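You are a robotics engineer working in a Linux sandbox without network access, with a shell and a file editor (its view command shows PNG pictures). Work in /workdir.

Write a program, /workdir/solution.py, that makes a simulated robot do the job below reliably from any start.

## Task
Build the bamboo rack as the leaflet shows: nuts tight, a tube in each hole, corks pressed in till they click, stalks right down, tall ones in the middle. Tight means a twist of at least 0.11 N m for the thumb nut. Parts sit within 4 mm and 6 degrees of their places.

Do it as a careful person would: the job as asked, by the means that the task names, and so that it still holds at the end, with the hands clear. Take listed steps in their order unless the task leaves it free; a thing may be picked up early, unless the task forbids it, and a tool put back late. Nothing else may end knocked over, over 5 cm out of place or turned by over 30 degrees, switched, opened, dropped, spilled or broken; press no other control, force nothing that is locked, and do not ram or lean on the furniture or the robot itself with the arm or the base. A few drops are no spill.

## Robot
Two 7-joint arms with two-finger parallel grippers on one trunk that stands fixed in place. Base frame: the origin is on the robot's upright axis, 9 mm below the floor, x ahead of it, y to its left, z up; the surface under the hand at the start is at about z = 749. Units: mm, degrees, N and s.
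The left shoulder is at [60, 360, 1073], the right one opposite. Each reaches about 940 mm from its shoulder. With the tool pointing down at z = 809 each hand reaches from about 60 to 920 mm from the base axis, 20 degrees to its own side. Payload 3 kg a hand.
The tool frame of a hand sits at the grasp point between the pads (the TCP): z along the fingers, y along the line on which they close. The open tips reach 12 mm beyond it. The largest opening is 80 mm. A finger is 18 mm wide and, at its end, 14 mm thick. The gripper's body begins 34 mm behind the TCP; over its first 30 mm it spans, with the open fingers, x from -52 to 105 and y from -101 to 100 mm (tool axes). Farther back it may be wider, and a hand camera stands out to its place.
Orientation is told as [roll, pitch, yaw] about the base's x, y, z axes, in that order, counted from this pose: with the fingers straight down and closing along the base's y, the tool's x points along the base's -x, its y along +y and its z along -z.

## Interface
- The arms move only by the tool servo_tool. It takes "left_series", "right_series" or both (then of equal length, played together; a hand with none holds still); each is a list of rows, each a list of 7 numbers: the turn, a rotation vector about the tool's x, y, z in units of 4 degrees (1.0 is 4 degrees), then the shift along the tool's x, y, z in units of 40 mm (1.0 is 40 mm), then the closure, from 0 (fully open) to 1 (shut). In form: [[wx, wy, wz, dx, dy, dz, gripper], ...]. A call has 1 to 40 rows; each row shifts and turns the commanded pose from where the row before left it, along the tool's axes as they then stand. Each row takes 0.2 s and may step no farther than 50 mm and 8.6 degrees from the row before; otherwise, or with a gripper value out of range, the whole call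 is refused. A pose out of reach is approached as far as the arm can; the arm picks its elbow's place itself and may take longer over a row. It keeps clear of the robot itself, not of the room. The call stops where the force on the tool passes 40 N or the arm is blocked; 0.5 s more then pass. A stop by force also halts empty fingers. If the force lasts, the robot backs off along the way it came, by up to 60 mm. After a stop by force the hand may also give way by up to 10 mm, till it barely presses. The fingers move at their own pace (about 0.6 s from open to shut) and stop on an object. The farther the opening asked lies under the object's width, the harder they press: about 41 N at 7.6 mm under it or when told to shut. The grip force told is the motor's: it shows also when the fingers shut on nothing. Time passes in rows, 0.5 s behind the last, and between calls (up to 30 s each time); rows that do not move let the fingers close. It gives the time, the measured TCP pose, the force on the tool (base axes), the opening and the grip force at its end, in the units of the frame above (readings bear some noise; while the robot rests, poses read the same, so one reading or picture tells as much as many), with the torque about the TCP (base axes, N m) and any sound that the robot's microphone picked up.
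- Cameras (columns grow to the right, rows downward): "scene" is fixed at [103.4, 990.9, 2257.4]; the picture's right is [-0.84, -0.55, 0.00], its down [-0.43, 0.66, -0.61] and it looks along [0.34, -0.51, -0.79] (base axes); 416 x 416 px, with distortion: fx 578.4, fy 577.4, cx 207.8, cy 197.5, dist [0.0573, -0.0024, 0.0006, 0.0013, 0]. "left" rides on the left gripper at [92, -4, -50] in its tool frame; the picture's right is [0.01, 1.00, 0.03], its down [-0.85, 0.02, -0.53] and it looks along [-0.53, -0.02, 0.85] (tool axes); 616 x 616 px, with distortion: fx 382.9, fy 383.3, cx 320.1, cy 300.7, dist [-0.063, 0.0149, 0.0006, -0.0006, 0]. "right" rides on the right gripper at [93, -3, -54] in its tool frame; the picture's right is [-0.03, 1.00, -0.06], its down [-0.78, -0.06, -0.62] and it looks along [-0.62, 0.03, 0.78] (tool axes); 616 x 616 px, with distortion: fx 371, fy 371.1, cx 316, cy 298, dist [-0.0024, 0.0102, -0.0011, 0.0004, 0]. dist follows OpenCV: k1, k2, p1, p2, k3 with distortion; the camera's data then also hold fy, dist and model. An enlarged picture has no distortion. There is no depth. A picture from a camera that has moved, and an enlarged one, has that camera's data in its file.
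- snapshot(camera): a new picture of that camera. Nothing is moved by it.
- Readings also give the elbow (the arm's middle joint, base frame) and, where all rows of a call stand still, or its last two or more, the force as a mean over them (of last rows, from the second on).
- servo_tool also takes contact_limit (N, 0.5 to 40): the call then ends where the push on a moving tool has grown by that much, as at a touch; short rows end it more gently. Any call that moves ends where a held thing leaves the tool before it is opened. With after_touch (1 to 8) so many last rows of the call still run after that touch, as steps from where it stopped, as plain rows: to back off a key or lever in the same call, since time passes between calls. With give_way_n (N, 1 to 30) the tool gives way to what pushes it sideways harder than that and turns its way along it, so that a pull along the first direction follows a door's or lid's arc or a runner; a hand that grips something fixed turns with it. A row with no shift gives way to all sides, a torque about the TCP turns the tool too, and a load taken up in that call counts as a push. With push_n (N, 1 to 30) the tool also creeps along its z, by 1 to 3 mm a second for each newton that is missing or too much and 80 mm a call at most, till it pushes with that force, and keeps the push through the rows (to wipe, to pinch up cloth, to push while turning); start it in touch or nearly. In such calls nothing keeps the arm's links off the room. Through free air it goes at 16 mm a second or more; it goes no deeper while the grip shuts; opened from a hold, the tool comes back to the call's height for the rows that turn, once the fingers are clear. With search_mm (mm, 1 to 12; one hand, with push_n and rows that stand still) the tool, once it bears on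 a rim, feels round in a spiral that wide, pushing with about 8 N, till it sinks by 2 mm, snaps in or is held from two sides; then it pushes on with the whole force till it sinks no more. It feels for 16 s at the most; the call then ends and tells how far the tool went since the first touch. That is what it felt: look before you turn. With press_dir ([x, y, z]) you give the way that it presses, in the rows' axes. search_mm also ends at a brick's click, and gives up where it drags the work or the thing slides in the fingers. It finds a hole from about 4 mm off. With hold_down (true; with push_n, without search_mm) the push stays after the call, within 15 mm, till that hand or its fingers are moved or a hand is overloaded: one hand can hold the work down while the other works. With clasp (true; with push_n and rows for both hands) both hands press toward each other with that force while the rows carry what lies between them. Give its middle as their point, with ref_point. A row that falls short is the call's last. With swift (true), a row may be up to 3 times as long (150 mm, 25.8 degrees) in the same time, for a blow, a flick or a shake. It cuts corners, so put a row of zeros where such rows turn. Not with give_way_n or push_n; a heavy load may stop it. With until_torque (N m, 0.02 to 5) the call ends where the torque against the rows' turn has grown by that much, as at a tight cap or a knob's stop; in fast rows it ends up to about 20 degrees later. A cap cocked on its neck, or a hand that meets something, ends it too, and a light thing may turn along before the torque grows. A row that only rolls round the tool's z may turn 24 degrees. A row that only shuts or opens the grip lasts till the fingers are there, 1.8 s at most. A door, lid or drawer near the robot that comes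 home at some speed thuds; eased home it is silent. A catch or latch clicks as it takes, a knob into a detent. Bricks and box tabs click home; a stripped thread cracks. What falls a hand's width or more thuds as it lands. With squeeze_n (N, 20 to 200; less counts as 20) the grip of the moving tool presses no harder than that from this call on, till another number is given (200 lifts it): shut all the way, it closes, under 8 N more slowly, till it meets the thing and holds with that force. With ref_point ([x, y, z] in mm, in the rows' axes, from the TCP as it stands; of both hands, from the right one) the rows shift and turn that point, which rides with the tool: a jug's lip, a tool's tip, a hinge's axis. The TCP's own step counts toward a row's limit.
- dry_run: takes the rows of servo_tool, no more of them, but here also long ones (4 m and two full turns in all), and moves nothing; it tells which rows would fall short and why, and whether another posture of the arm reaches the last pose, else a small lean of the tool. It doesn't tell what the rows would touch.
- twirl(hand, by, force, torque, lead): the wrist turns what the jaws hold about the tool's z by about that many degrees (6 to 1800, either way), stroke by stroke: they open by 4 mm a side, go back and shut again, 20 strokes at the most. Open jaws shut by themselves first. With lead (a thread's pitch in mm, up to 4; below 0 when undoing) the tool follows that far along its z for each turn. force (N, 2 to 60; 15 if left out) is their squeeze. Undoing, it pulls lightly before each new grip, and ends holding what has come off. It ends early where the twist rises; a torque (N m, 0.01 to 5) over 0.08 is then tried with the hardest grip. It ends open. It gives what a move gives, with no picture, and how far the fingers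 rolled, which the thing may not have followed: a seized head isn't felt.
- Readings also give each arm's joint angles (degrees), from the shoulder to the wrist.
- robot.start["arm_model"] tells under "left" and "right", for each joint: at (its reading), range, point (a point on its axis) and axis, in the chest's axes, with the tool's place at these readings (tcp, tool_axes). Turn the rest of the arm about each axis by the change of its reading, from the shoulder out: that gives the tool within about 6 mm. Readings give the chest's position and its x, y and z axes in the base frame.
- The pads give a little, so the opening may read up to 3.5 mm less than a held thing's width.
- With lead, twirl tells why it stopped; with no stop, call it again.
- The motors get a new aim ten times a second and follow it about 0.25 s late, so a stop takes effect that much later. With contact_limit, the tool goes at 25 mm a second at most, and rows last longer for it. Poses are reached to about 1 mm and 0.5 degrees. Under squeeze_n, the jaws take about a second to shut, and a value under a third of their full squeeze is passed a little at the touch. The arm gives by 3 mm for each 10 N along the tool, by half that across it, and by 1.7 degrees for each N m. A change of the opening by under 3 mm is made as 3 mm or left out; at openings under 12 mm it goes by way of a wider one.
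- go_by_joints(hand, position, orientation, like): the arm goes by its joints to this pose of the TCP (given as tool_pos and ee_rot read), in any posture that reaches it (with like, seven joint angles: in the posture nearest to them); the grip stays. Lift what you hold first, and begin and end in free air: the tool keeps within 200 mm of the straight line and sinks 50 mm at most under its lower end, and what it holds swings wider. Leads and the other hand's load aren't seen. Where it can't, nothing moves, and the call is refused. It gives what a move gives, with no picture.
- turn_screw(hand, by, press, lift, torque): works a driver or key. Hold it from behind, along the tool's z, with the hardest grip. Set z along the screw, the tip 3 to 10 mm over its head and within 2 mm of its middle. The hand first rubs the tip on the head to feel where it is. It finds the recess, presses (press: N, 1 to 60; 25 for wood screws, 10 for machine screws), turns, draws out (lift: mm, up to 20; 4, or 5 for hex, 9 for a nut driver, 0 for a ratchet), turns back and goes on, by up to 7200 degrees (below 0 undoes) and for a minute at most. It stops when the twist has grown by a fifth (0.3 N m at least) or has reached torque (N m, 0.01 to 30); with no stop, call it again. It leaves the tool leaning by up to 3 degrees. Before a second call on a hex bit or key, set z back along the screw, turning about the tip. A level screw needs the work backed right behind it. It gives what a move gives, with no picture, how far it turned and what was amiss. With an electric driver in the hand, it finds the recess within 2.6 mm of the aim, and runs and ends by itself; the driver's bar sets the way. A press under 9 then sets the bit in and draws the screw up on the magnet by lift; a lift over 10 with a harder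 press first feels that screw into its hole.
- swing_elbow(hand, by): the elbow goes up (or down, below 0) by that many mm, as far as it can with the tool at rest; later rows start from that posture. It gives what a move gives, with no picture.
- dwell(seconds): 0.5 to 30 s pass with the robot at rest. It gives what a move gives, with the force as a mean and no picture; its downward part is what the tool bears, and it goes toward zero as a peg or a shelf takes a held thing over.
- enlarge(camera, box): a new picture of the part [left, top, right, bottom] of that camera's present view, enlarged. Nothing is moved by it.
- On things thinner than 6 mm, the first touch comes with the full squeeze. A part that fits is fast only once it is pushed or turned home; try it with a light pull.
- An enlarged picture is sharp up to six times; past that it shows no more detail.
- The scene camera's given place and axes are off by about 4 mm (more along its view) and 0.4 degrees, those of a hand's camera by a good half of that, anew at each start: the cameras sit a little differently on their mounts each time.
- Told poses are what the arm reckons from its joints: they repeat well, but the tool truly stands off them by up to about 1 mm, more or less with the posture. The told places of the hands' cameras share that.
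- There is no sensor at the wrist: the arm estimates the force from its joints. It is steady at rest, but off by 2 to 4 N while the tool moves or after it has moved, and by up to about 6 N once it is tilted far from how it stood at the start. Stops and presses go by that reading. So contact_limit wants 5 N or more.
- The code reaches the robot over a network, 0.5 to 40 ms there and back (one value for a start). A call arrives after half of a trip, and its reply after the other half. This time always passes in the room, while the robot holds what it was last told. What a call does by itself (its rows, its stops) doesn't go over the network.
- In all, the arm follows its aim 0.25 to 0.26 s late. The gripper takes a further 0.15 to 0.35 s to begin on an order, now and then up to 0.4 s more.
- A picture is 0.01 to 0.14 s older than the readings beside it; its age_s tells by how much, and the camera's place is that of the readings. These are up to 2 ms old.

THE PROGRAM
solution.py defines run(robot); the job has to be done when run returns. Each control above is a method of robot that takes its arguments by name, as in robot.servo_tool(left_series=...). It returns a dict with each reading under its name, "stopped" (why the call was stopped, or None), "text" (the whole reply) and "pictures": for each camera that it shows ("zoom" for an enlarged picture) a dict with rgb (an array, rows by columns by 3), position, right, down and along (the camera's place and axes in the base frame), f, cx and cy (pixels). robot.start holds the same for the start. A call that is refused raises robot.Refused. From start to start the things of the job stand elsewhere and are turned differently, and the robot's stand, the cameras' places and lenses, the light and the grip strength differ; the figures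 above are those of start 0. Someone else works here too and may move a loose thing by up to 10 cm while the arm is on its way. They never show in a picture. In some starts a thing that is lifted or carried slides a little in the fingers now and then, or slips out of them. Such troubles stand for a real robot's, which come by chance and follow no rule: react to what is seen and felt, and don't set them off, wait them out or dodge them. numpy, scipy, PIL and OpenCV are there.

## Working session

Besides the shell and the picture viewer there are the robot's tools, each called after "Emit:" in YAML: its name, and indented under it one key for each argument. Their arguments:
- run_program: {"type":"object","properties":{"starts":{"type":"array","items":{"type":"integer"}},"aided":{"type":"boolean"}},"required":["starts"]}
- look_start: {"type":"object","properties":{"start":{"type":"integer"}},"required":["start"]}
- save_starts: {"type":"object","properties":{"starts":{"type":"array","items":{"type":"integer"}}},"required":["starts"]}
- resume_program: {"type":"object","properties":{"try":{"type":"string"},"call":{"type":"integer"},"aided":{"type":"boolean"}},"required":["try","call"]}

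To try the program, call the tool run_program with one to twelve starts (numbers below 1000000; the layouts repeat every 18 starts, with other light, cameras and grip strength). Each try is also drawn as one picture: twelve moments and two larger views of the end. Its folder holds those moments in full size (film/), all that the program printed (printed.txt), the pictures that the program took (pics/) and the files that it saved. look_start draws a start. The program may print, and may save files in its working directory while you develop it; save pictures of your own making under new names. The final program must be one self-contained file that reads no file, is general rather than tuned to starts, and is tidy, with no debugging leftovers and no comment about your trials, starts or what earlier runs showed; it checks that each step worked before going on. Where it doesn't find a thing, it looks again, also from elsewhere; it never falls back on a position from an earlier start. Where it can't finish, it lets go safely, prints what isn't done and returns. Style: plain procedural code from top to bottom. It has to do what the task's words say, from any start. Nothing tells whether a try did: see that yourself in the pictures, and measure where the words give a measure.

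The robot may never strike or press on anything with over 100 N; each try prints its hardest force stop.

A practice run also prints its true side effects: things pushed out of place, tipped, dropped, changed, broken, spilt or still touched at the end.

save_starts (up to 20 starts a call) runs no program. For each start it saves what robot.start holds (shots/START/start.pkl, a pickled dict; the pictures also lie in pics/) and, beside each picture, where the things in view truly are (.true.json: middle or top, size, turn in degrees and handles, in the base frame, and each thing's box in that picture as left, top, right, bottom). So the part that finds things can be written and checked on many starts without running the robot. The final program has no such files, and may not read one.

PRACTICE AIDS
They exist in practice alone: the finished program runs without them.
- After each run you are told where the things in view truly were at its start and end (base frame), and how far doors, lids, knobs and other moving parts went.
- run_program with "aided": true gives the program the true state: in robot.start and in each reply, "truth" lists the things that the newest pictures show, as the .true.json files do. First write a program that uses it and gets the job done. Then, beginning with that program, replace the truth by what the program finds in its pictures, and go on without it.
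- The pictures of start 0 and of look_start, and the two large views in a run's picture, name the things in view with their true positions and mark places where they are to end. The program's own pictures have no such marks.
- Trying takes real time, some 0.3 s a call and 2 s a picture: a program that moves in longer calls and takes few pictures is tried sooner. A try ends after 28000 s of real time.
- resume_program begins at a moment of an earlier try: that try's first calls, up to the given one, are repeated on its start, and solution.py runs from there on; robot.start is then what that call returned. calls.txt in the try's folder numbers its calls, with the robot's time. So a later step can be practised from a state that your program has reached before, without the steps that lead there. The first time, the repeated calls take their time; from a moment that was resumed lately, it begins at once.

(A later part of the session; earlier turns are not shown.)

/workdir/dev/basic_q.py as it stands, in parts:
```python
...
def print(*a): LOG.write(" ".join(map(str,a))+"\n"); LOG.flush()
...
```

Emit:
run_program:
  starts: [152,153,154,155,156,157,158,159,160,161]

```text
start 152: the program ran to its end; ended at 1410 s after 608 calls; force stops 1, the hardest at 40 N; side effects: none; picture: runs/063_start152/film.png
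truly, at the start (base frame, mm): rack base middle [717.0, 173.0, 780.0], turned -156.0 degrees; brass sleeve middle [570.0, 407.0, 767.0], turned 74.0 degrees; brass sleeve middle [541.0, 345.0, 759.0], turned -15.0 degrees; tube rail middle [673.0, 438.0, 756.0], turned -80.0 degrees; glass tube middle [779.0, 564.0, 791.0], turned 130.0 degrees; glass tube middle [717.0, 476.0, 791.0], turned -65.0 degrees; glass tube middle [813.0, 446.0, 791.0], turned 108.0 degrees; glass tube middle [831.0, 362.0, 791.0], turned 11.0 degrees; short bamboo stalk middle [797.0, -37.0, 750.0], turned -52.0 degrees; tall bamboo stalk middle [780.0, -162.0, 753.0], turned -87.0 degrees; tall bamboo stalk middle [811.0, -188.0, 847.0], turned -9.0 degrees; short bamboo stalk middle [817.0, -234.0, 830.0], turned 77.0 degrees; thumb nut middle [600.0, -99.0, 741.0], turned -60.0 degrees; thumb nut middle [660.0, -254.0, 749.0], turned 9.0 degrees; cork middle [705.0, -26.0, 745.0], turned -142.0 degrees; cork middle [731.0, -122.0, 753.0], turned -22.0 degrees
truly, at the end (base frame, mm): rack base middle [698.0, 184.0, 780.0], turned -136.0 degrees; brass sleeve middle [617.0, 106.0, 780.0], turned 48.0 degrees; brass sleeve middle [780.0, 262.0, 780.0], turned -15.0 degrees; tube rail middle [698.0, 184.0, 809.0], turned 43.0 degrees; glass tube middle [716.0, 201.0, 795.0], turned 130.0 degrees; glass tube middle [752.0, 236.0, 795.0], turned -80.0 degrees; glass tube middle [679.0, 167.0, 795.0], turned 93.0 degrees; glass tube middle [644.0, 132.0, 795.0], turned 11.0 degrees; short bamboo stalk middle [752.0, 236.0, 839.0], turned -16.0 degrees; tall bamboo stalk middle [716.0, 201.0, 856.0], turned 157.0 degrees; tall bamboo stalk middle [679.0, 167.0, 856.0], turned 121.0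 degrees; short bamboo stalk middle [644.0, 131.0, 839.0], turned 106.0 degrees; thumb nut middle [780.0, 262.0, 819.0], turned -73.0 degrees; thumb nut middle [617.0, 106.0, 819.0], turned 37.0 degrees; cork middle [752.0, 236.0, 845.0], turned -123.0 degrees; cork middle [716.0, 201.0, 845.0], turned 68.0 degrees
Trying again: the cork would not go in
The rack is built.

start 153: the program ran to its end; ended at 1392 s after 607 calls; force stops 0; side effects: none; picture: runs/063_start153/film.png
truly, at the start (base frame, mm): rack base middle [713.0, -29.0, 794.0], turned 161.0 degrees; brass sleeve middle [856.0, 253.0, 781.0], turned 119.0 degrees; brass sleeve middle [647.0, 355.0, 781.0], turned 14.0 degrees; tube rail middle [734.0, 328.0, 771.0], turned -89.0 degrees; glass tube middle [859.0, 430.0, 805.0], turned -131.0 degrees; glass tube middle [855.0, 348.0, 805.0], turned -34.0 degrees; glass tube middle [793.0, 322.0, 805.0], turned -164.0 degrees; glass tube middle [867.0, 216.0, 805.0], turned -62.0 degrees; short bamboo stalk middle [781.0, -250.0, 845.0], turned 116.0 degrees; tall bamboo stalk middle [755.0, -288.0, 768.0], turned -162.0 degrees; tall bamboo stalk middle [820.0, -429.0, 764.0], turned 82.0 degrees; short bamboo stalk middle [803.0, -344.0, 845.0], turned 56.0 degrees; thumb nut middle [623.0, -316.0, 763.0], turned -85.0 degrees; thumb nut middle [565.0, -376.0, 755.0], turned -14.0 degrees; cork middle [659.0, -249.0, 767.0], turned 1.0 degrees; cork middle [649.0, -354.0, 767.0], turned 162.0 degrees
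truly, at the end (base frame, mm): rack base middle [649.0, -6.0, 794.0], turned 99.0 degrees; brass sleeve middle [668.0, -117.0, 795.0], turned 8.0 degrees; brass sleeve middle [631.0, 105.0, 795.0], turned 1.0 degrees; tube rail middle [649.0, -6.0, 823.0], turned 99.0 degrees; glass tube middle [661.0, -81.0, 809.0], turned -174.0 degrees; glass tube middle [654.0, -29.0, 809.0], turned -67.0 degrees; glass tube middle [644.0, 19.0, 809.0], turned 171.0 degrees; glass tube middle [637.0, 67.0, 809.0], turned -93.0 degrees; short bamboo stalk middle [661.0, -81.0, 853.0], turned 146.0 degrees; tall bamboo stalk middle [644.0, 18.0, 870.0], turned 116.0 degrees; tall bamboo stalk middle [654.0, -30.0, 870.0], turned 113.0 degrees; short bamboo stalk middle [636.0, 68.0, 853.0], turned -34.0 degrees; thumb nut middle [668.0, -117.0, 834.0], turned 43.0 degrees; thumb nut middle [631.0, 106.0, 834.0], turned 102.0 degrees; cork middle [654.0, -29.0, 859.0], turned 26.0 degrees; cork middle [637.0, 67.0, 859.0], turned -154.0 degrees
Trying again: the cork is not where it was
The rack is built.

start 154: the program ran to its end; ended at 1337 s after 576 calls; force stops 0; side effects: none; picture: runs/063_start154/film.png
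truly, at the start (base frame, mm): rack base middle [703.0, -41.0, 783.0], turned -140.0 degrees; brass sleeve middle [605.0, 370.0, 763.0], turned -162.0 degrees; brass sleeve middle [872.0, 124.0, 763.0], turned 173.0 degrees; tube rail middle [712.0, 238.0, 761.0], turned -103.0 degrees; glass tube middle [855.0, 357.0, 786.0], turned 94.0 degrees; glass tube middle [885.0, 272.0, 786.0], turned -60.0 degrees; glass tube middle [787.0, 190.0, 794.0], turned 141.0 degrees; glass tube middle [796.0, 104.0, 794.0], turned -148.0 degrees; short bamboo stalk middle [737.0, -274.0, 832.0], turned -139.0 degrees; tall bamboo stalk middle [739.0, -409.0, 847.0], turned -145.0 degrees; tall bamboo stalk middle [721.0, -494.0, 754.0], turned -56.0 degrees; short bamboo stalk middle [745.0, -351.0, 832.0], turned -64.0 degrees; thumb nut middle [550.0, -222.0, 746.0], turned 54.0 degrees; thumb nut middle [585.0, -357.0, 753.0], turned 54.0 degrees; cork middle [676.0, -285.0, 757.0], turned 75.0 degrees; cork middle [633.0, -354.0, 757.0], turned 74.0 degrees
truly, at the end (base frame, mm): rack base middle [645.0, -112.0, 783.0], turned -154.0 degrees; brass sleeve middle [742.0, -64.0, 783.0], turned 136.0 degrees; brass sleeve middle [547.0, -160.0, 783.0], turned 99.0 degrees; tube rail middle [644.0, -112.0, 811.0], turned 26.0 degrees; glass tube middle [622.0, -124.0, 797.0], turned 71.0 degrees; glass tube middle [578.0, -144.0, 797.0], turned -73.0 degrees; glass tube middle [667.0, -100.0, 797.0], turned 138.0 degrees; glass tube middle [708.0, -80.0, 797.0], turned 180.0 degrees; short bamboo stalk middle [708.0, -80.0, 840.0], turned 12.0 degrees; tall bamboo stalk middle [667.0, -100.0, 856.0], turned -154.0 degrees; tall bamboo stalk middle [622.0, -124.0,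 856.0], turned 159.0 degrees; short bamboo stalk middle [579.0, -143.0, 840.0], turned -65.0 degrees; thumb nut middle [547.0, -160.0, 821.0], turned -35.0 degrees; thumb nut middle [742.0, -64.0, 821.0], turned -90.0 degrees; cork middle [578.0, -144.0, 845.0], turned 133.0 degrees; cork middle [667.0, -100.0, 845.0], turned 88.0 degrees
The rack is built.

start 155: the program ran to its end; ended at 1238 s after 557 calls; force stops 0; side effects: none; picture: runs/063_start155/film.png
truly, at the start (base frame, mm): rack base middle [770.0, 42.0, 785.0], turned 33.0 degrees; brass sleeve middle [589.0, 306.0, 763.0], turned -115.0 degrees; brass sleeve middle [819.0, 257.0, 771.0], turned 164.0 degrees; tube rail middle [725.0, 304.0, 761.0], turned 104.0 degrees; glass tube middle [821.0, 439.0, 796.0], turned 68.0 degrees; glass tube middle [855.0, 353.0, 796.0], turned -62.0 degrees; glass tube middle [886.0, 290.0, 796.0], turned 59.0 degrees; glass tube middle [894.0, 228.0, 796.0], turned -176.0 degrees; short bamboo stalk middle [835.0, -145.0, 755.0], turned -55.0 degrees; tall bamboo stalk middle [848.0, -234.0, 853.0], turned 34.0 degrees; tall bamboo stalk middle [864.0, -400.0, 754.0], turned 26.0 degrees; short bamboo stalk middle [868.0, -287.0, 836.0], turned -95.0 degrees; thumb nut middle [684.0, -180.0, 753.0], turned -104.0 degrees; thumb nut middle [672.0, -258.0, 753.0], turned -57.0 degrees; cork middle [728.0, -133.0, 757.0], turned -63.0 degrees; cork middle [711.0, -271.0, 757.0], turned 26.0 degrees
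truly, at the end (base frame, mm): rack base middle [693.0, 7.0, 785.0], turned 54.0 degrees; brass sleeve middle [625.0, -86.0, 785.0], turned 116.0 degrees; tube rail middle [694.0, 7.0, 814.0], turned -126.0 degrees; glass tube middle [739.0, 69.0, 800.0], turned 68.0 degrees; glass tube middle [709.0, 27.0, 800.0], turned -52.0 degrees; glass tube middle [678.0, -13.0, 800.0], turned 62.0 degrees; glass tube middle [647.0, -55.0, 800.0], turned 99.0 degrees; short bamboo stalk middle [648.0, -55.0, 845.0], turned -118.0 degrees; tall bamboo stalk middle [710.0, 28.0, 862.0], turned 69.0 degrees; tall bamboo stalk middle [678.0, -13.0, 862.0], turned 73.0 degrees; short bamboo stalk middle [740.0, 70.0, 845.0], turned -65.0 degrees; thumb nut middle [625.0, -86.0, 825.0], turned 76.0 degrees; cork middle [647.0, -55.0, 851.0], turned -129.0 degrees; cork middle [739.0, 69.0, 851.0], turned 52.0 degrees; cork middle [709.0, 27.0, 851.0], turned -152.0 degrees; cork middle [678.0, -13.0, 851.0], turned 144.0 degrees
Trying again: the cork would not go in
The rack is built.

start 156: the program ran to its end; ended at 1416 s after 628 calls; force stops 0; side effects: none; picture: runs/063_start156/film.png
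truly, at the start (base frame, mm): rack base middle [698.0, -84.0, 779.0], turned 14.0 degrees; brass sleeve middle [861.0, 158.0, 757.0], turned -50.0 degrees; brass sleeve middle [832.0, 301.0, 765.0], turned 21.0 degrees; tube rail middle [700.0, 252.0, 755.0], turned 89.0 degrees; glass tube middle [776.0, 369.0, 790.0], turned 107.0 degrees; glass tube middle [814.0, 237.0, 790.0], turned 23.0 degrees; glass tube middle [774.0, 210.0, 790.0], turned 42.0 degrees; glass tube middle [774.0, 113.0, 790.0], turned 3.0 degrees; short bamboo stalk middle [795.0, -214.0, 831.0], turned 87.0 degrees; tall bamboo stalk middle [812.0, -260.0, 848.0], turned -98.0 degrees; tall bamboo stalk middle [866.0, -435.0, 748.0], turned -24.0 degrees; short bamboo stalk middle [799.0, -341.0, 831.0], turned -144.0 degrees; thumb nut middle [616.0, -291.0, 747.0], turned -50.0 degrees; thumb nut middle [634.0, -405.0, 747.0], turned 93.0 degrees; cork middle [705.0, -241.0, 751.0], turned 66.0 degrees; cork middle [699.0, -314.0, 751.0], turned -23.0 degrees
truly, at the end (base frame, mm): rack base middle [653.0, -33.0, 779.0], turned 82.0 degrees; brass sleeve middle [636.0, -149.0, 779.0], turned -91.0 degrees; tube rail middle [653.0, -34.0, 809.0], turned 82.0 degrees; glass tube middle [657.0, -9.0, 794.0], turned 52.0 degrees; glass tube middle [663.0, 42.0, 794.0], turned -19.0 degrees; glass tube middle [649.0, -60.0, 794.0], turned 1.0 degrees; glass tube middle [641.0, -110.0, 794.0], turned -37.0 degrees; short bamboo stalk middle [642.0, -110.0, 840.0], turned 127.0 degrees; tall bamboo stalk middle [657.0, -8.0, 857.0], turned -58.0 degrees; tall bamboo stalk middle [650.0, -59.0, 857.0], turned -172.0 degrees; short bamboo stalk middle [662.0, 42.0, 840.0], turned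 126.0 degrees; thumb nut middle [669.0, 82.0, 820.0], turned -104.0 degrees; thumb nut middle [636.0, -149.0, 820.0], turned 32.0 degrees; cork middle [657.0, -9.0, 846.0], turned 98.0 degrees; cork middle [663.0, 42.0, 846.0], turned 8.0 degrees; cork middle [641.0, -110.0, 846.0], turned 91.0 degrees
Trying again: a nut has left its place
The rack is built.

start 157: the program ran to its end; ended at 1316 s after 566 calls; force stops 0; side effects: none; picture: runs/063_start157/film.png
truly, at the start (base frame, mm): rack base middle [754.0, -42.0, 778.0], turned -58.0 degrees; brass sleeve middle [695.0, 401.0, 765.0], turned -18.0 degrees; brass sleeve middle [639.0, 384.0, 765.0], turned -58.0 degrees; tube rail middle [729.0, 305.0, 755.0], turned -100.0 degrees; glass tube middle [877.0, 384.0, 789.0], turned -32.0 degrees; glass tube middle [818.0, 320.0, 789.0], turned 140.0 degrees; glass tube middle [808.0, 262.0, 789.0], turned -68.0 degrees; glass tube middle [761.0, 184.0, 789.0], turned 170.0 degrees; short bamboo stalk middle [777.0, -206.0, 748.0], turned -103.0 degrees; tall bamboo stalk middle [821.0, -314.0, 749.0], turned -129.0 degrees; tall bamboo stalk middle [800.0, -465.0, 747.0], turned 129.0 degrees; short bamboo stalk middle [751.0, -405.0, 749.0], turned -1.0 degrees; thumb nut middle [594.0, -244.0, 748.0], turned 95.0 degrees; thumb nut middle [598.0, -348.0, 748.0], turned 112.0 degrees; cork middle [654.0, -295.0, 751.0], turned 13.0 degrees; cork middle [716.0, -320.0, 751.0], turned -71.0 degrees
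truly, at the end (base frame, mm): rack base middle [648.0, -17.0, 778.0], turned -91.0 degrees; brass sleeve middle [645.0, -127.0, 778.0], turned -64.0 degrees; tube rail middle [648.0, -17.0, 806.0], turned -91.0 degrees; glass tube middle [646.0, -92.0, 793.0], turned -93.0 degrees; glass tube middle [649.0, 7.0, 793.0], turned 69.0 degrees; glass tube middle [646.0, -42.0, 793.0], turned -100.0 degrees; glass tube middle [650.0, 56.0, 793.0], turned 133.0 degrees; short bamboo stalk middle [651.0, 57.0, 836.0], turned -75.0 degrees; tall bamboo stalk middle [648.0, 7.0, 853.0], turned 71.0 degrees; tall bamboo stalk middle [647.0, -42.0, 853.0], turned 68.0 degrees; short bamboo stalk middle [646.0, -92.0, 836.0], turned -162.0 degrees; thumb nut middle [645.0, -128.0, 817.0], turned -23.0 degrees; thumb nut middle [650.0, 95.0, 817.0], turned 24.0 degrees; cork middle [650.0, 56.0, 842.0], turned 44.0 degrees; cork middle [646.0, -92.0, 842.0], turned -28.0 degrees; cork middle [649.0, 7.0, 842.0], turned -163.0 degrees
The rack is built.

start 158: the program ran to its end; ended at 1513 s after 615 calls; force stops 0; side effects: none; picture: runs/063_start158/film.png
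truly, at the start (base frame, mm): rack base middle [665.0, 19.0, 782.0], turned 145.0 degrees; brass sleeve middle [821.0, 210.0, 761.0], turned -77.0 degrees; brass sleeve middle [604.0, 171.0, 769.0], turned 85.0 degrees; tube rail middle [661.0, 290.0, 759.0], turned -88.0 degrees; glass tube middle [800.0, 456.0, 785.0], turned -144.0 degrees; glass tube middle [788.0, 341.0, 793.0], turned -16.0 degrees; glass tube middle [748.0, 264.0, 793.0], turned -151.0 degrees; glass tube middle [751.0, 205.0, 793.0], turned -178.0 degrees; short bamboo stalk middle [815.0, -181.0, 832.0], turned -67.0 degrees; tall bamboo stalk middle [860.0, -229.0, 756.0], turned -172.0 degrees; tall bamboo stalk middle [891.0, -367.0, 752.0], turned 112.0 degrees; short bamboo stalk middle [834.0, -272.0, 832.0], turned 4.0 degrees; thumb nut middle [619.0, -205.0, 751.0], turned 24.0 degrees; thumb nut middle [697.0, -334.0, 751.0], turned -2.0 degrees; cork middle [759.0, -138.0, 748.0], turned 93.0 degrees; cork middle [752.0, -244.0, 755.0], turned 68.0 degrees
truly, at the end (base frame, mm): rack base middle [646.0, 0.0, 782.0], turned 103.0 degrees; brass sleeve middle [672.0, -108.0, 782.0], turned -117.0 degrees; brass sleeve middle [621.0, 108.0, 782.0], turned 92.0 degrees; tube rail middle [647.0, 0.0, 810.0], turned -77.0 degrees; glass tube middle [664.0, -73.0, 797.0], turned 159.0 degrees; glass tube middle [653.0, -25.0, 797.0], turned -55.0 degrees; glass tube middle [642.0, 23.0, 797.0], turned 175.0 degrees; glass tube middle [630.0, 71.0, 797.0], turned 178.0 degrees; short bamboo stalk middle [664.0, -73.0, 841.0], turned -28.0 degrees; tall bamboo stalk middle [653.0, -24.0, 857.0], turned 78.0 degrees; tall bamboo stalk middle [642.0, 23.0, 857.0], turned 132.0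 degrees; short bamboo stalk middle [630.0, 72.0, 841.0], turned -76.0 degrees; thumb nut middle [620.0, 109.0, 821.0], turned 177.0 degrees; thumb nut middle [672.0, -108.0, 821.0], turned 159.0 degrees; cork middle [653.0, -25.0, 846.0], turned -132.0 degrees; cork middle [642.0, 23.0, 846.0], turned 118.0 degrees
The rack is built.

start 159: the program ran to its end; ended at 1513 s after 653 calls; force stops 0; side effects: none; picture: runs/063_start159/film.png
truly, at the start (base frame, mm): rack base middle [752.0, 315.0, 782.0], turned 15.0 degrees; brass sleeve middle [532.0, 599.0, 769.0], turned -101.0 degrees; tube rail middle [629.0, 578.0, 759.0], turned 102.0 degrees; glass tube middle [663.0, 691.0, 793.0], turned -113.0 degrees; glass tube middle [752.0, 663.0, 793.0], turned -179.0 degrees; glass tube middle [678.0, 585.0, 793.0], turned -125.0 degrees; glass tube middle [801.0, 566.0, 785.0], turned 132.0 degrees; short bamboo stalk middle [804.0, 92.0, 752.0], turned 127.0 degrees; tall bamboo stalk middle [848.0, 33.0, 849.0], turned -129.0 degrees; tall bamboo stalk middle [888.0, -155.0, 752.0], turned 4.0 degrees; short bamboo stalk middle [852.0, -52.0, 833.0], turned -24.0 degrees; thumb nut middle [666.0, 32.0, 751.0], turned 97.0 degrees; thumb nut middle [675.0, -40.0, 751.0], turned 145.0 degrees; cork middle [743.0, 105.0, 747.0], turned 88.0 degrees; cork middle [727.0, -2.0, 755.0], turned -13.0 degrees; cork middle [798.0, -63.0, 755.0], turned 138.0 degrees
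truly, at the end (base frame, mm): rack base middle [708.0, 320.0, 782.0], turned 39.0 degrees; brass sleeve middle [621.0, 249.0, 782.0], turned 40.0 degrees; brass sleeve middle [795.0, 391.0, 782.0], turned -136.0 degrees; tube rail middle [708.0, 320.0, 811.0], turned 39.0 degrees; glass tube middle [727.0, 335.0, 797.0], turned -154.0 degrees; glass tube middle [688.0, 304.0, 797.0], turned 150.0 degrees; glass tube middle [766.0, 368.0, 797.0], turned -142.0 degrees; glass tube middle [650.0, 272.0, 797.0], turned 112.0 degrees; short bamboo stalk middle [651.0, 272.0, 841.0], turned 96.0 degrees; tall bamboo stalk middle [727.0, 335.0, 858.0], turned -109.0 degrees; tall bamboo stalk middle [688.0, 304.0, 858.0], turned 163.0 degrees; short bamboo stalk middle [766.0, 368.0, 841.0], turned -104.0 degrees; thumb nut middle [621.0, 248.0, 821.0], turned 131.0 degrees; cork middle [766.0, 368.0, 847.0], turned 112.0 degrees; cork middle [727.0, 335.0, 847.0], turned 22.0 degrees; cork middle [650.0, 272.0, 847.0], turned 130.0 degrees
Trying again: the nut is not where it was
Trying again: the short stalk would not go in
Trying again: the short stalk would not go in
Trying again: the short stalk would not go in
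The rack is built.

start 160: the program ran to its end; ended at 1493 s after 634 calls; force stops 0; side effects: none; picture: runs/063_start160/film.png
truly, at the start (base frame, mm): rack base middle [684.0, 112.0, 787.0], turned 27.0 degrees; brass sleeve middle [784.0, 271.0, 766.0], turned -80.0 degrees; brass sleeve middle [718.0, 560.0, 773.0], turned 54.0 degrees; tube rail middle [683.0, 436.0, 763.0], turned -79.0 degrees; glass tube middle [811.0, 522.0, 798.0], turned -90.0 degrees; glass tube middle [884.0, 388.0, 776.0], turned 130.0 degrees; glass tube middle [775.0, 424.0, 798.0], turned 24.0 degrees; glass tube middle [853.0, 302.0, 790.0], turned 122.0 degrees; short bamboo stalk middle [766.0, -66.0, 756.0], turned 165.0 degrees; tall bamboo stalk middle [786.0, -164.0, 854.0], turned -63.0 degrees; tall bamboo stalk middle [797.0, -328.0, 754.0], turned 114.0 degrees; short bamboo stalk middle [782.0, -246.0, 838.0], turned 113.0 degrees; thumb nut middle [604.0, -128.0, 755.0], turned 37.0 degrees; thumb nut middle [568.0, -208.0, 748.0], turned -86.0 degrees; cork middle [641.0, -82.0, 759.0], turned -111.0 degrees; cork middle [742.0, -225.0, 759.0], turned 36.0 degrees
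truly, at the end (base frame, mm): rack base middle [634.0, 101.0, 787.0], turned -55.0 degrees; brass sleeve middle [699.0, 7.0, 787.0], turned -99.0 degrees; brass sleeve middle [570.0, 194.0, 787.0], turned 12.0 degrees; tube rail middle [635.0, 101.0, 816.0], turned -56.0 degrees; glass tube middle [619.0, 122.0, 802.0], turned -125.0 degrees; glass tube middle [677.0, 37.0, 802.0], turned -97.0 degrees; glass tube middle [591.0, 163.0, 802.0], turned -18.0 degrees; glass tube middle [649.0, 81.0, 802.0], turned 93.0 degrees; short bamboo stalk middle [677.0, 38.0, 847.0], turned 171.0 degrees; tall bamboo stalk middle [619.0, 122.0, 863.0], turned -33.0 degrees; tall bamboo stalk middle [650.0, 81.0, 863.0], turned 131.0 degrees; short bamboo stalk middle [592.0, 163.0, 847.0], turned -128.0 degrees; thumb nut middle [570.0, 194.0, 826.0], turned -38.0 degrees; thumb nut middle [699.0, 7.0, 826.0], turned -163.0 degrees; cork middle [591.0, 163.0, 852.0], turned -88.0 degrees; cork middle [677.0, 37.0, 852.0], turned 91.0 degrees
Trying again: the nut slipped out
The rack is built.

start 161: the program ran to its end; ended at 1426 s after 632 calls; force stops 0; side effects: none; picture: runs/063_start161/film.png
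truly, at the start (base frame, mm): rack base middle [759.0, 17.0, 790.0], turned 16.0 degrees; brass sleeve middle [795.0, 460.0, 777.0], turned -60.0 degrees; brass sleeve middle [769.0, 202.0, 769.0], turned -158.0 degrees; tube rail middle [662.0, 331.0, 766.0], turned -107.0 degrees; glass tube middle [726.0, 463.0, 801.0], turned -30.0 degrees; glass tube middle [840.0, 346.0, 793.0], turned 36.0 degrees; glass tube middle [726.0, 268.0, 801.0], turned -172.0 degrees; glass tube middle [820.0, 203.0, 793.0], turned 2.0 degrees; short bamboo stalk middle [798.0, -136.0, 759.0], turned -167.0 degrees; tall bamboo stalk middle [833.0, -217.0, 858.0], turned 35.0 degrees; tall bamboo stalk middle [885.0, -366.0, 761.0], turned -96.0 degrees; short bamboo stalk middle [863.0, -308.0, 842.0], turned -23.0 degrees; thumb nut middle [635.0, -174.0, 758.0], turned 78.0 degrees; thumb nut middle [715.0, -281.0, 758.0], turned 33.0 degrees; cork middle [743.0, -177.0, 762.0], turned 81.0 degrees; cork middle [771.0, -236.0, 762.0], turned -174.0 degrees
truly, at the end (base frame, mm): rack base middle [656.0, 15.0, 790.0], turned 105.0 degrees; brass sleeve middle [626.0, 126.0, 790.0], turned -114.0 degrees; brass sleeve middle [686.0, -97.0, 790.0], turned 34.0 degrees; tube rail middle [656.0, 14.0, 819.0], turned 105.0 degrees; glass tube middle [636.0, 89.0, 805.0], turned -70.0 degrees; glass tube middle [662.0, -10.0, 805.0], turned 3.0 degrees; glass tube middle [650.0, 39.0, 805.0], turned 156.0 degrees; glass tube middle [677.0, -60.0, 805.0], turned -19.0 degrees; short bamboo stalk middle [676.0, -61.0, 850.0], turned 178.0 degrees; tall bamboo stalk middle [649.0, 39.0, 867.0], turned 75.0 degrees; tall bamboo stalk middle [662.0, -11.0, 867.0], turned -157.0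 degrees; short bamboo stalk middle [637.0, 88.0, 850.0], turned -103.0 degrees; thumb nut middle [626.0, 126.0, 830.0], turned 79.0 degrees; thumb nut middle [686.0, -97.0, 830.0], turned 15.0 degrees; cork middle [650.0, 39.0, 856.0], turned 136.0 degrees; cork middle [662.0, -10.0, 856.0], turned -125.0 degrees
Trying again: the tall stalk slipped out
The rack is built.
```

```bash
cd /workdir; python3 - <<'EOF'
for s in (152,156):
    L=[l.split() for l in open(f'/workdir/runs/063_start{s}/calls.txt')]
    print(''.join((f'[{l[0]}]' if int(l[0])%25==0 else '')+{'servo_tool':'.','snapshot':'S','enlarge':'e','go_by_joints':'J','twirl':'T'}[l[3]] for l in L))
EOF
cd dev; cat > t38.py <<'EOF'
"""For each try: the close-up of each nut before it is wrenched, and the last two close-ups of the whole."""
import glob,cv2,sys,re,numpy as np
rows=[]
for run in sorted(glob.glob(f'/workdir/runs/{sys.argv[1]}_start*')):
    L=[l.split()[3] for l in open(run+'/calls.txt')]; s=''.join({'servo_tool':'.','snapshot':'S','enlarge':'e','go_by_joints':'.','twirl':'T'}[l] for l in L)
    fs=sorted([f for f in glob.glob(run+'/pics/*.png') if '/000_' not in f],key=lambda f:int(f.split('/')[-1].split('_')[0]))
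    F=dict(zip([i for i,c in enumerate(s) if c in 'Se'],fs))
    nuts=[m.end(1)-1 for m in re.finditer(r'(SSSe)\.{7,}SS',s)]; ends=[m.end()-1 for m in re.finditer(r'\.Se',s)][-2:]
    ims=[cv2.resize(cv2.imread(F[i])[::-1,::-1].copy(),(240,240),interpolation=cv2.INTER_AREA) for i in (nuts[0],nuts[-1],*ends)]
    cv2.putText(ims[0],run[-3:],(4,20),0,.7,(0,0,255),2); rows.append(np.hstack(ims))
cv2.imwrite('/workdir/view/m.png',np.vstack([np.hstack(rows[i:i+2]) for i in range(0,len(rows),2)]))
EOF
python3 t38.py 063
```

```text
..S..S....S..S..S..S..S.[25].S....S..S..S..S..S..S..S[50]......S..S......S..e....S[75]e..S......S..e....Se..S..[100]....S..ee..ee......Se..J.[125]..S......S..e....Se......[150]Se.T..SSSe.T..SSSe.T..SSS[175]e............SS..S......S[200]..e....Se..Se.T..SSSe.T..[225]SSSe.T..SSSe............S[250]SSe......SS..S........S..[275]e....Se..S......Se....Se.[300].S........S..e....Se..S..[325]....Se....Se....S......S.[350].e.............Se....S..S[375]..S..S..S..S....S..S..S..[400]S..S..S..S......S..e.....[425]...Se..J.e...............[450].Se..S.........S..e......[475]..........Se..S......Se..[500]............Se....J.S....[525]...S..e..e....Se..S......[550].See....Se...S........Se.[575].e....Se..S......Se..J.e.[600]...Se....
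..S..S....S..S..S..S..S.[25].S....S..S..S..S..S..S..S[50]......S..S......S..e....S[75]e..S...........S........S[100]..e....Se..S......S..J.ee[125]..J.ee....Se..S........S.[150].e....Se..Se....S..S..S..[175]S..S..S....S..S..S..S..S.[200].S....Se.T..SSSe.T..SSSe.[225]T..SSSe............SSSe..[250].......SS..S........S..e.[275]...Se..Se.T..SSSe.T..SSSe[300].T..SSSe............SSSe.[325].....SS..S........S..e...[350].Se..S........S..J.e....S[375]e..S........S..e....Se..S[400]........S..e....Se....S..[425]....S..e...............Se[450]..S......Se..............[475].Se..S......Se...........[500]...Se..S......S..e.......[525].......Se..S..........S..[550]e..e....Se...S......Se..e[575]....Se..S........S..e..e.[600]...Se..S......Se..e....Se[625]....
```

View /workdir/view/m.png

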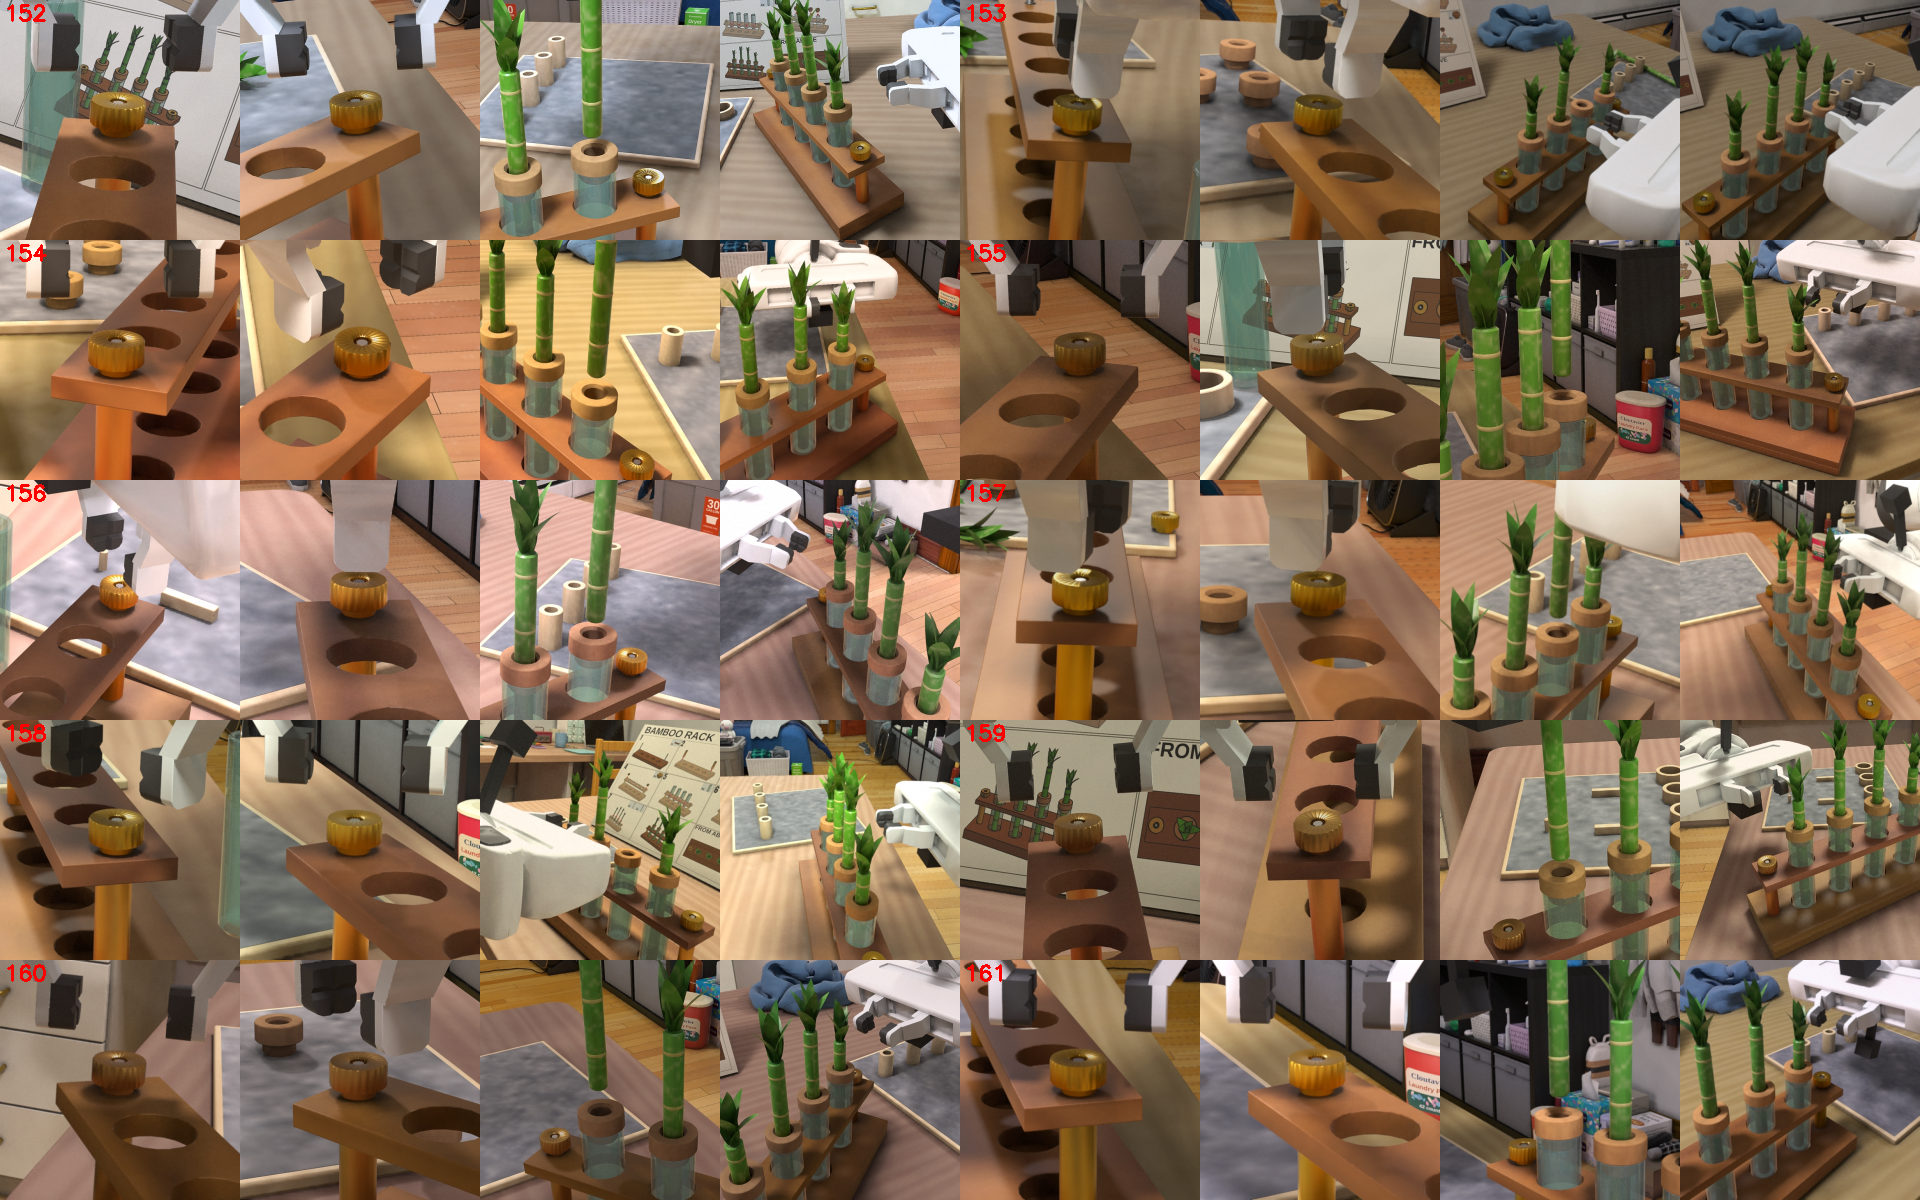

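```bash
cd /workdir/dev; cat > _t.py <<'EOF'
import glob,cv2,numpy as np
ims=[]
for run,spans in (('063_start152',((364,368),(417,434),(451,453))),('063_start156',((157,162),))):
    run='/workdir/runs/'+run; C=[int(l.split()[0]) for l in open(run+'/calls.txt') if 'snapshot' in l or 'enlarge' in l]
    fs=sorted([f for f in glob.glob(run+'/pics/*.png') if '/000_' not in f],key=lambda f:int(f.split('/')[-1].split('_')[0]))
    for c,f in zip(C,fs):
        if any(a<=c<=b for a,b in spans) and ('zoom' in f or '156' in run):
            im=cv2.resize(cv2.imread(f)[::-1,::-1].copy(),(360,360),interpolation=cv2.INTER_AREA); cv2.putText(im,f'{run[-3:]} #{c}',(4,20),0,.7,(0,0,255),2); ims.append(im)
while len(ims)%5: ims.append(0*ims[0])
cv2.imwrite('/workdir/view/m.png',np.vstack([np.hstack(ims[i:i+5]) for i in range(0,len(ims),5)]))
L=[l.split() for l in open('/workdir/runs/063_start152/calls.txt')]
for a,b in ((350,368),(418,454)): print(' '.join(f"{L[i][0]}:{L[i][3][:2]}{float(L[i][1])-float(L[i-1][1]):.1f}" for i in range(a,b)))
EOF
python3 _t.py; cmp ../solution.py ../final_063.py && cmp ../solution.py ../runs/063_start152/solution.py && echo same
```

```text
351:en0.0 352:se1.1 353:se2.4 354:se0.9 355:se1.0 356:se3.7 357:se0.9 358:se0.9 359:se0.9 360:se0.9 361:se0.9 362:se1.1 363:se1.2 364:se1.3 365:sn0.0 366:en0.0 367:se3.9 368:se1.4
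419:en0.0 420:se1.2 421:se2.4 422:se0.9 423:se0.9 424:se3.7 425:se1.5 426:se1.0 427:se1.3 428:sn0.0 429:en0.1 430:se3.6 431:se1.4 432:go4.3 433:se1.6 434:en0.0 435:se1.5 436:se2.4 437:se0.9 438:se1.0 439:se3.7 440:se0.9 441:se0.9 442:se0.9 443:se0.9 444:se0.9 445:se0.9 446:se1.0 447:se0.9 448:se1.3 449:se1.1 450:se1.3 451:sn0.0 452:en0.1 453:se4.9 454:se1.3
same
```

View /workdir/view/m.png

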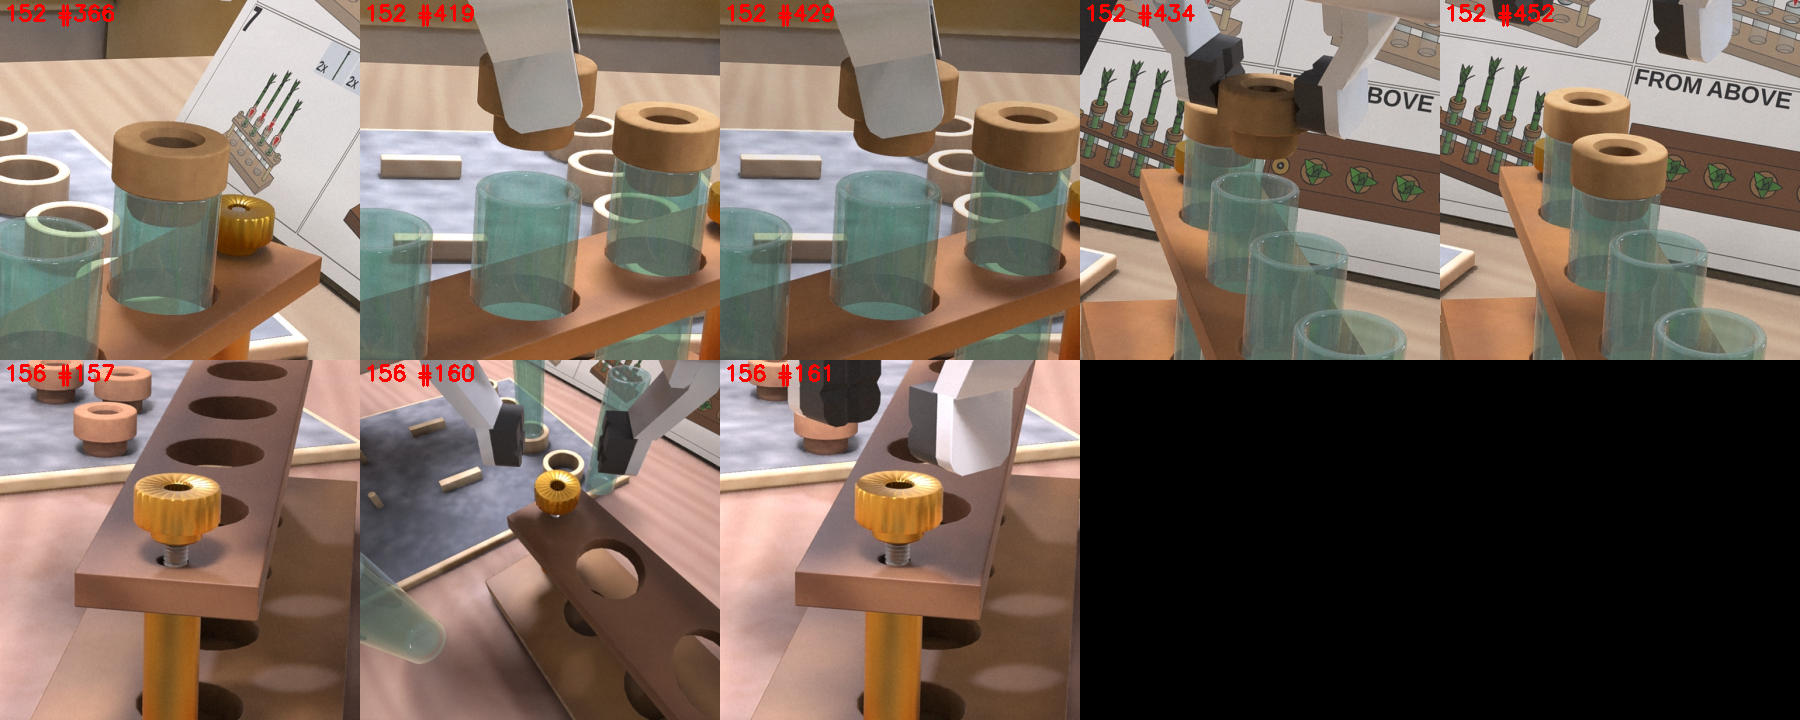

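```bash
cd /workdir && cmp solution.py final_063.py && echo same && python3 -m py_compile solution.py && echo compiles && wc -l solution.py && grep -nE "open\(|np\.load|imread|imwrite|pickle|truth" solution.py | head
```

```text
same
compiles
2268 solution.py
```

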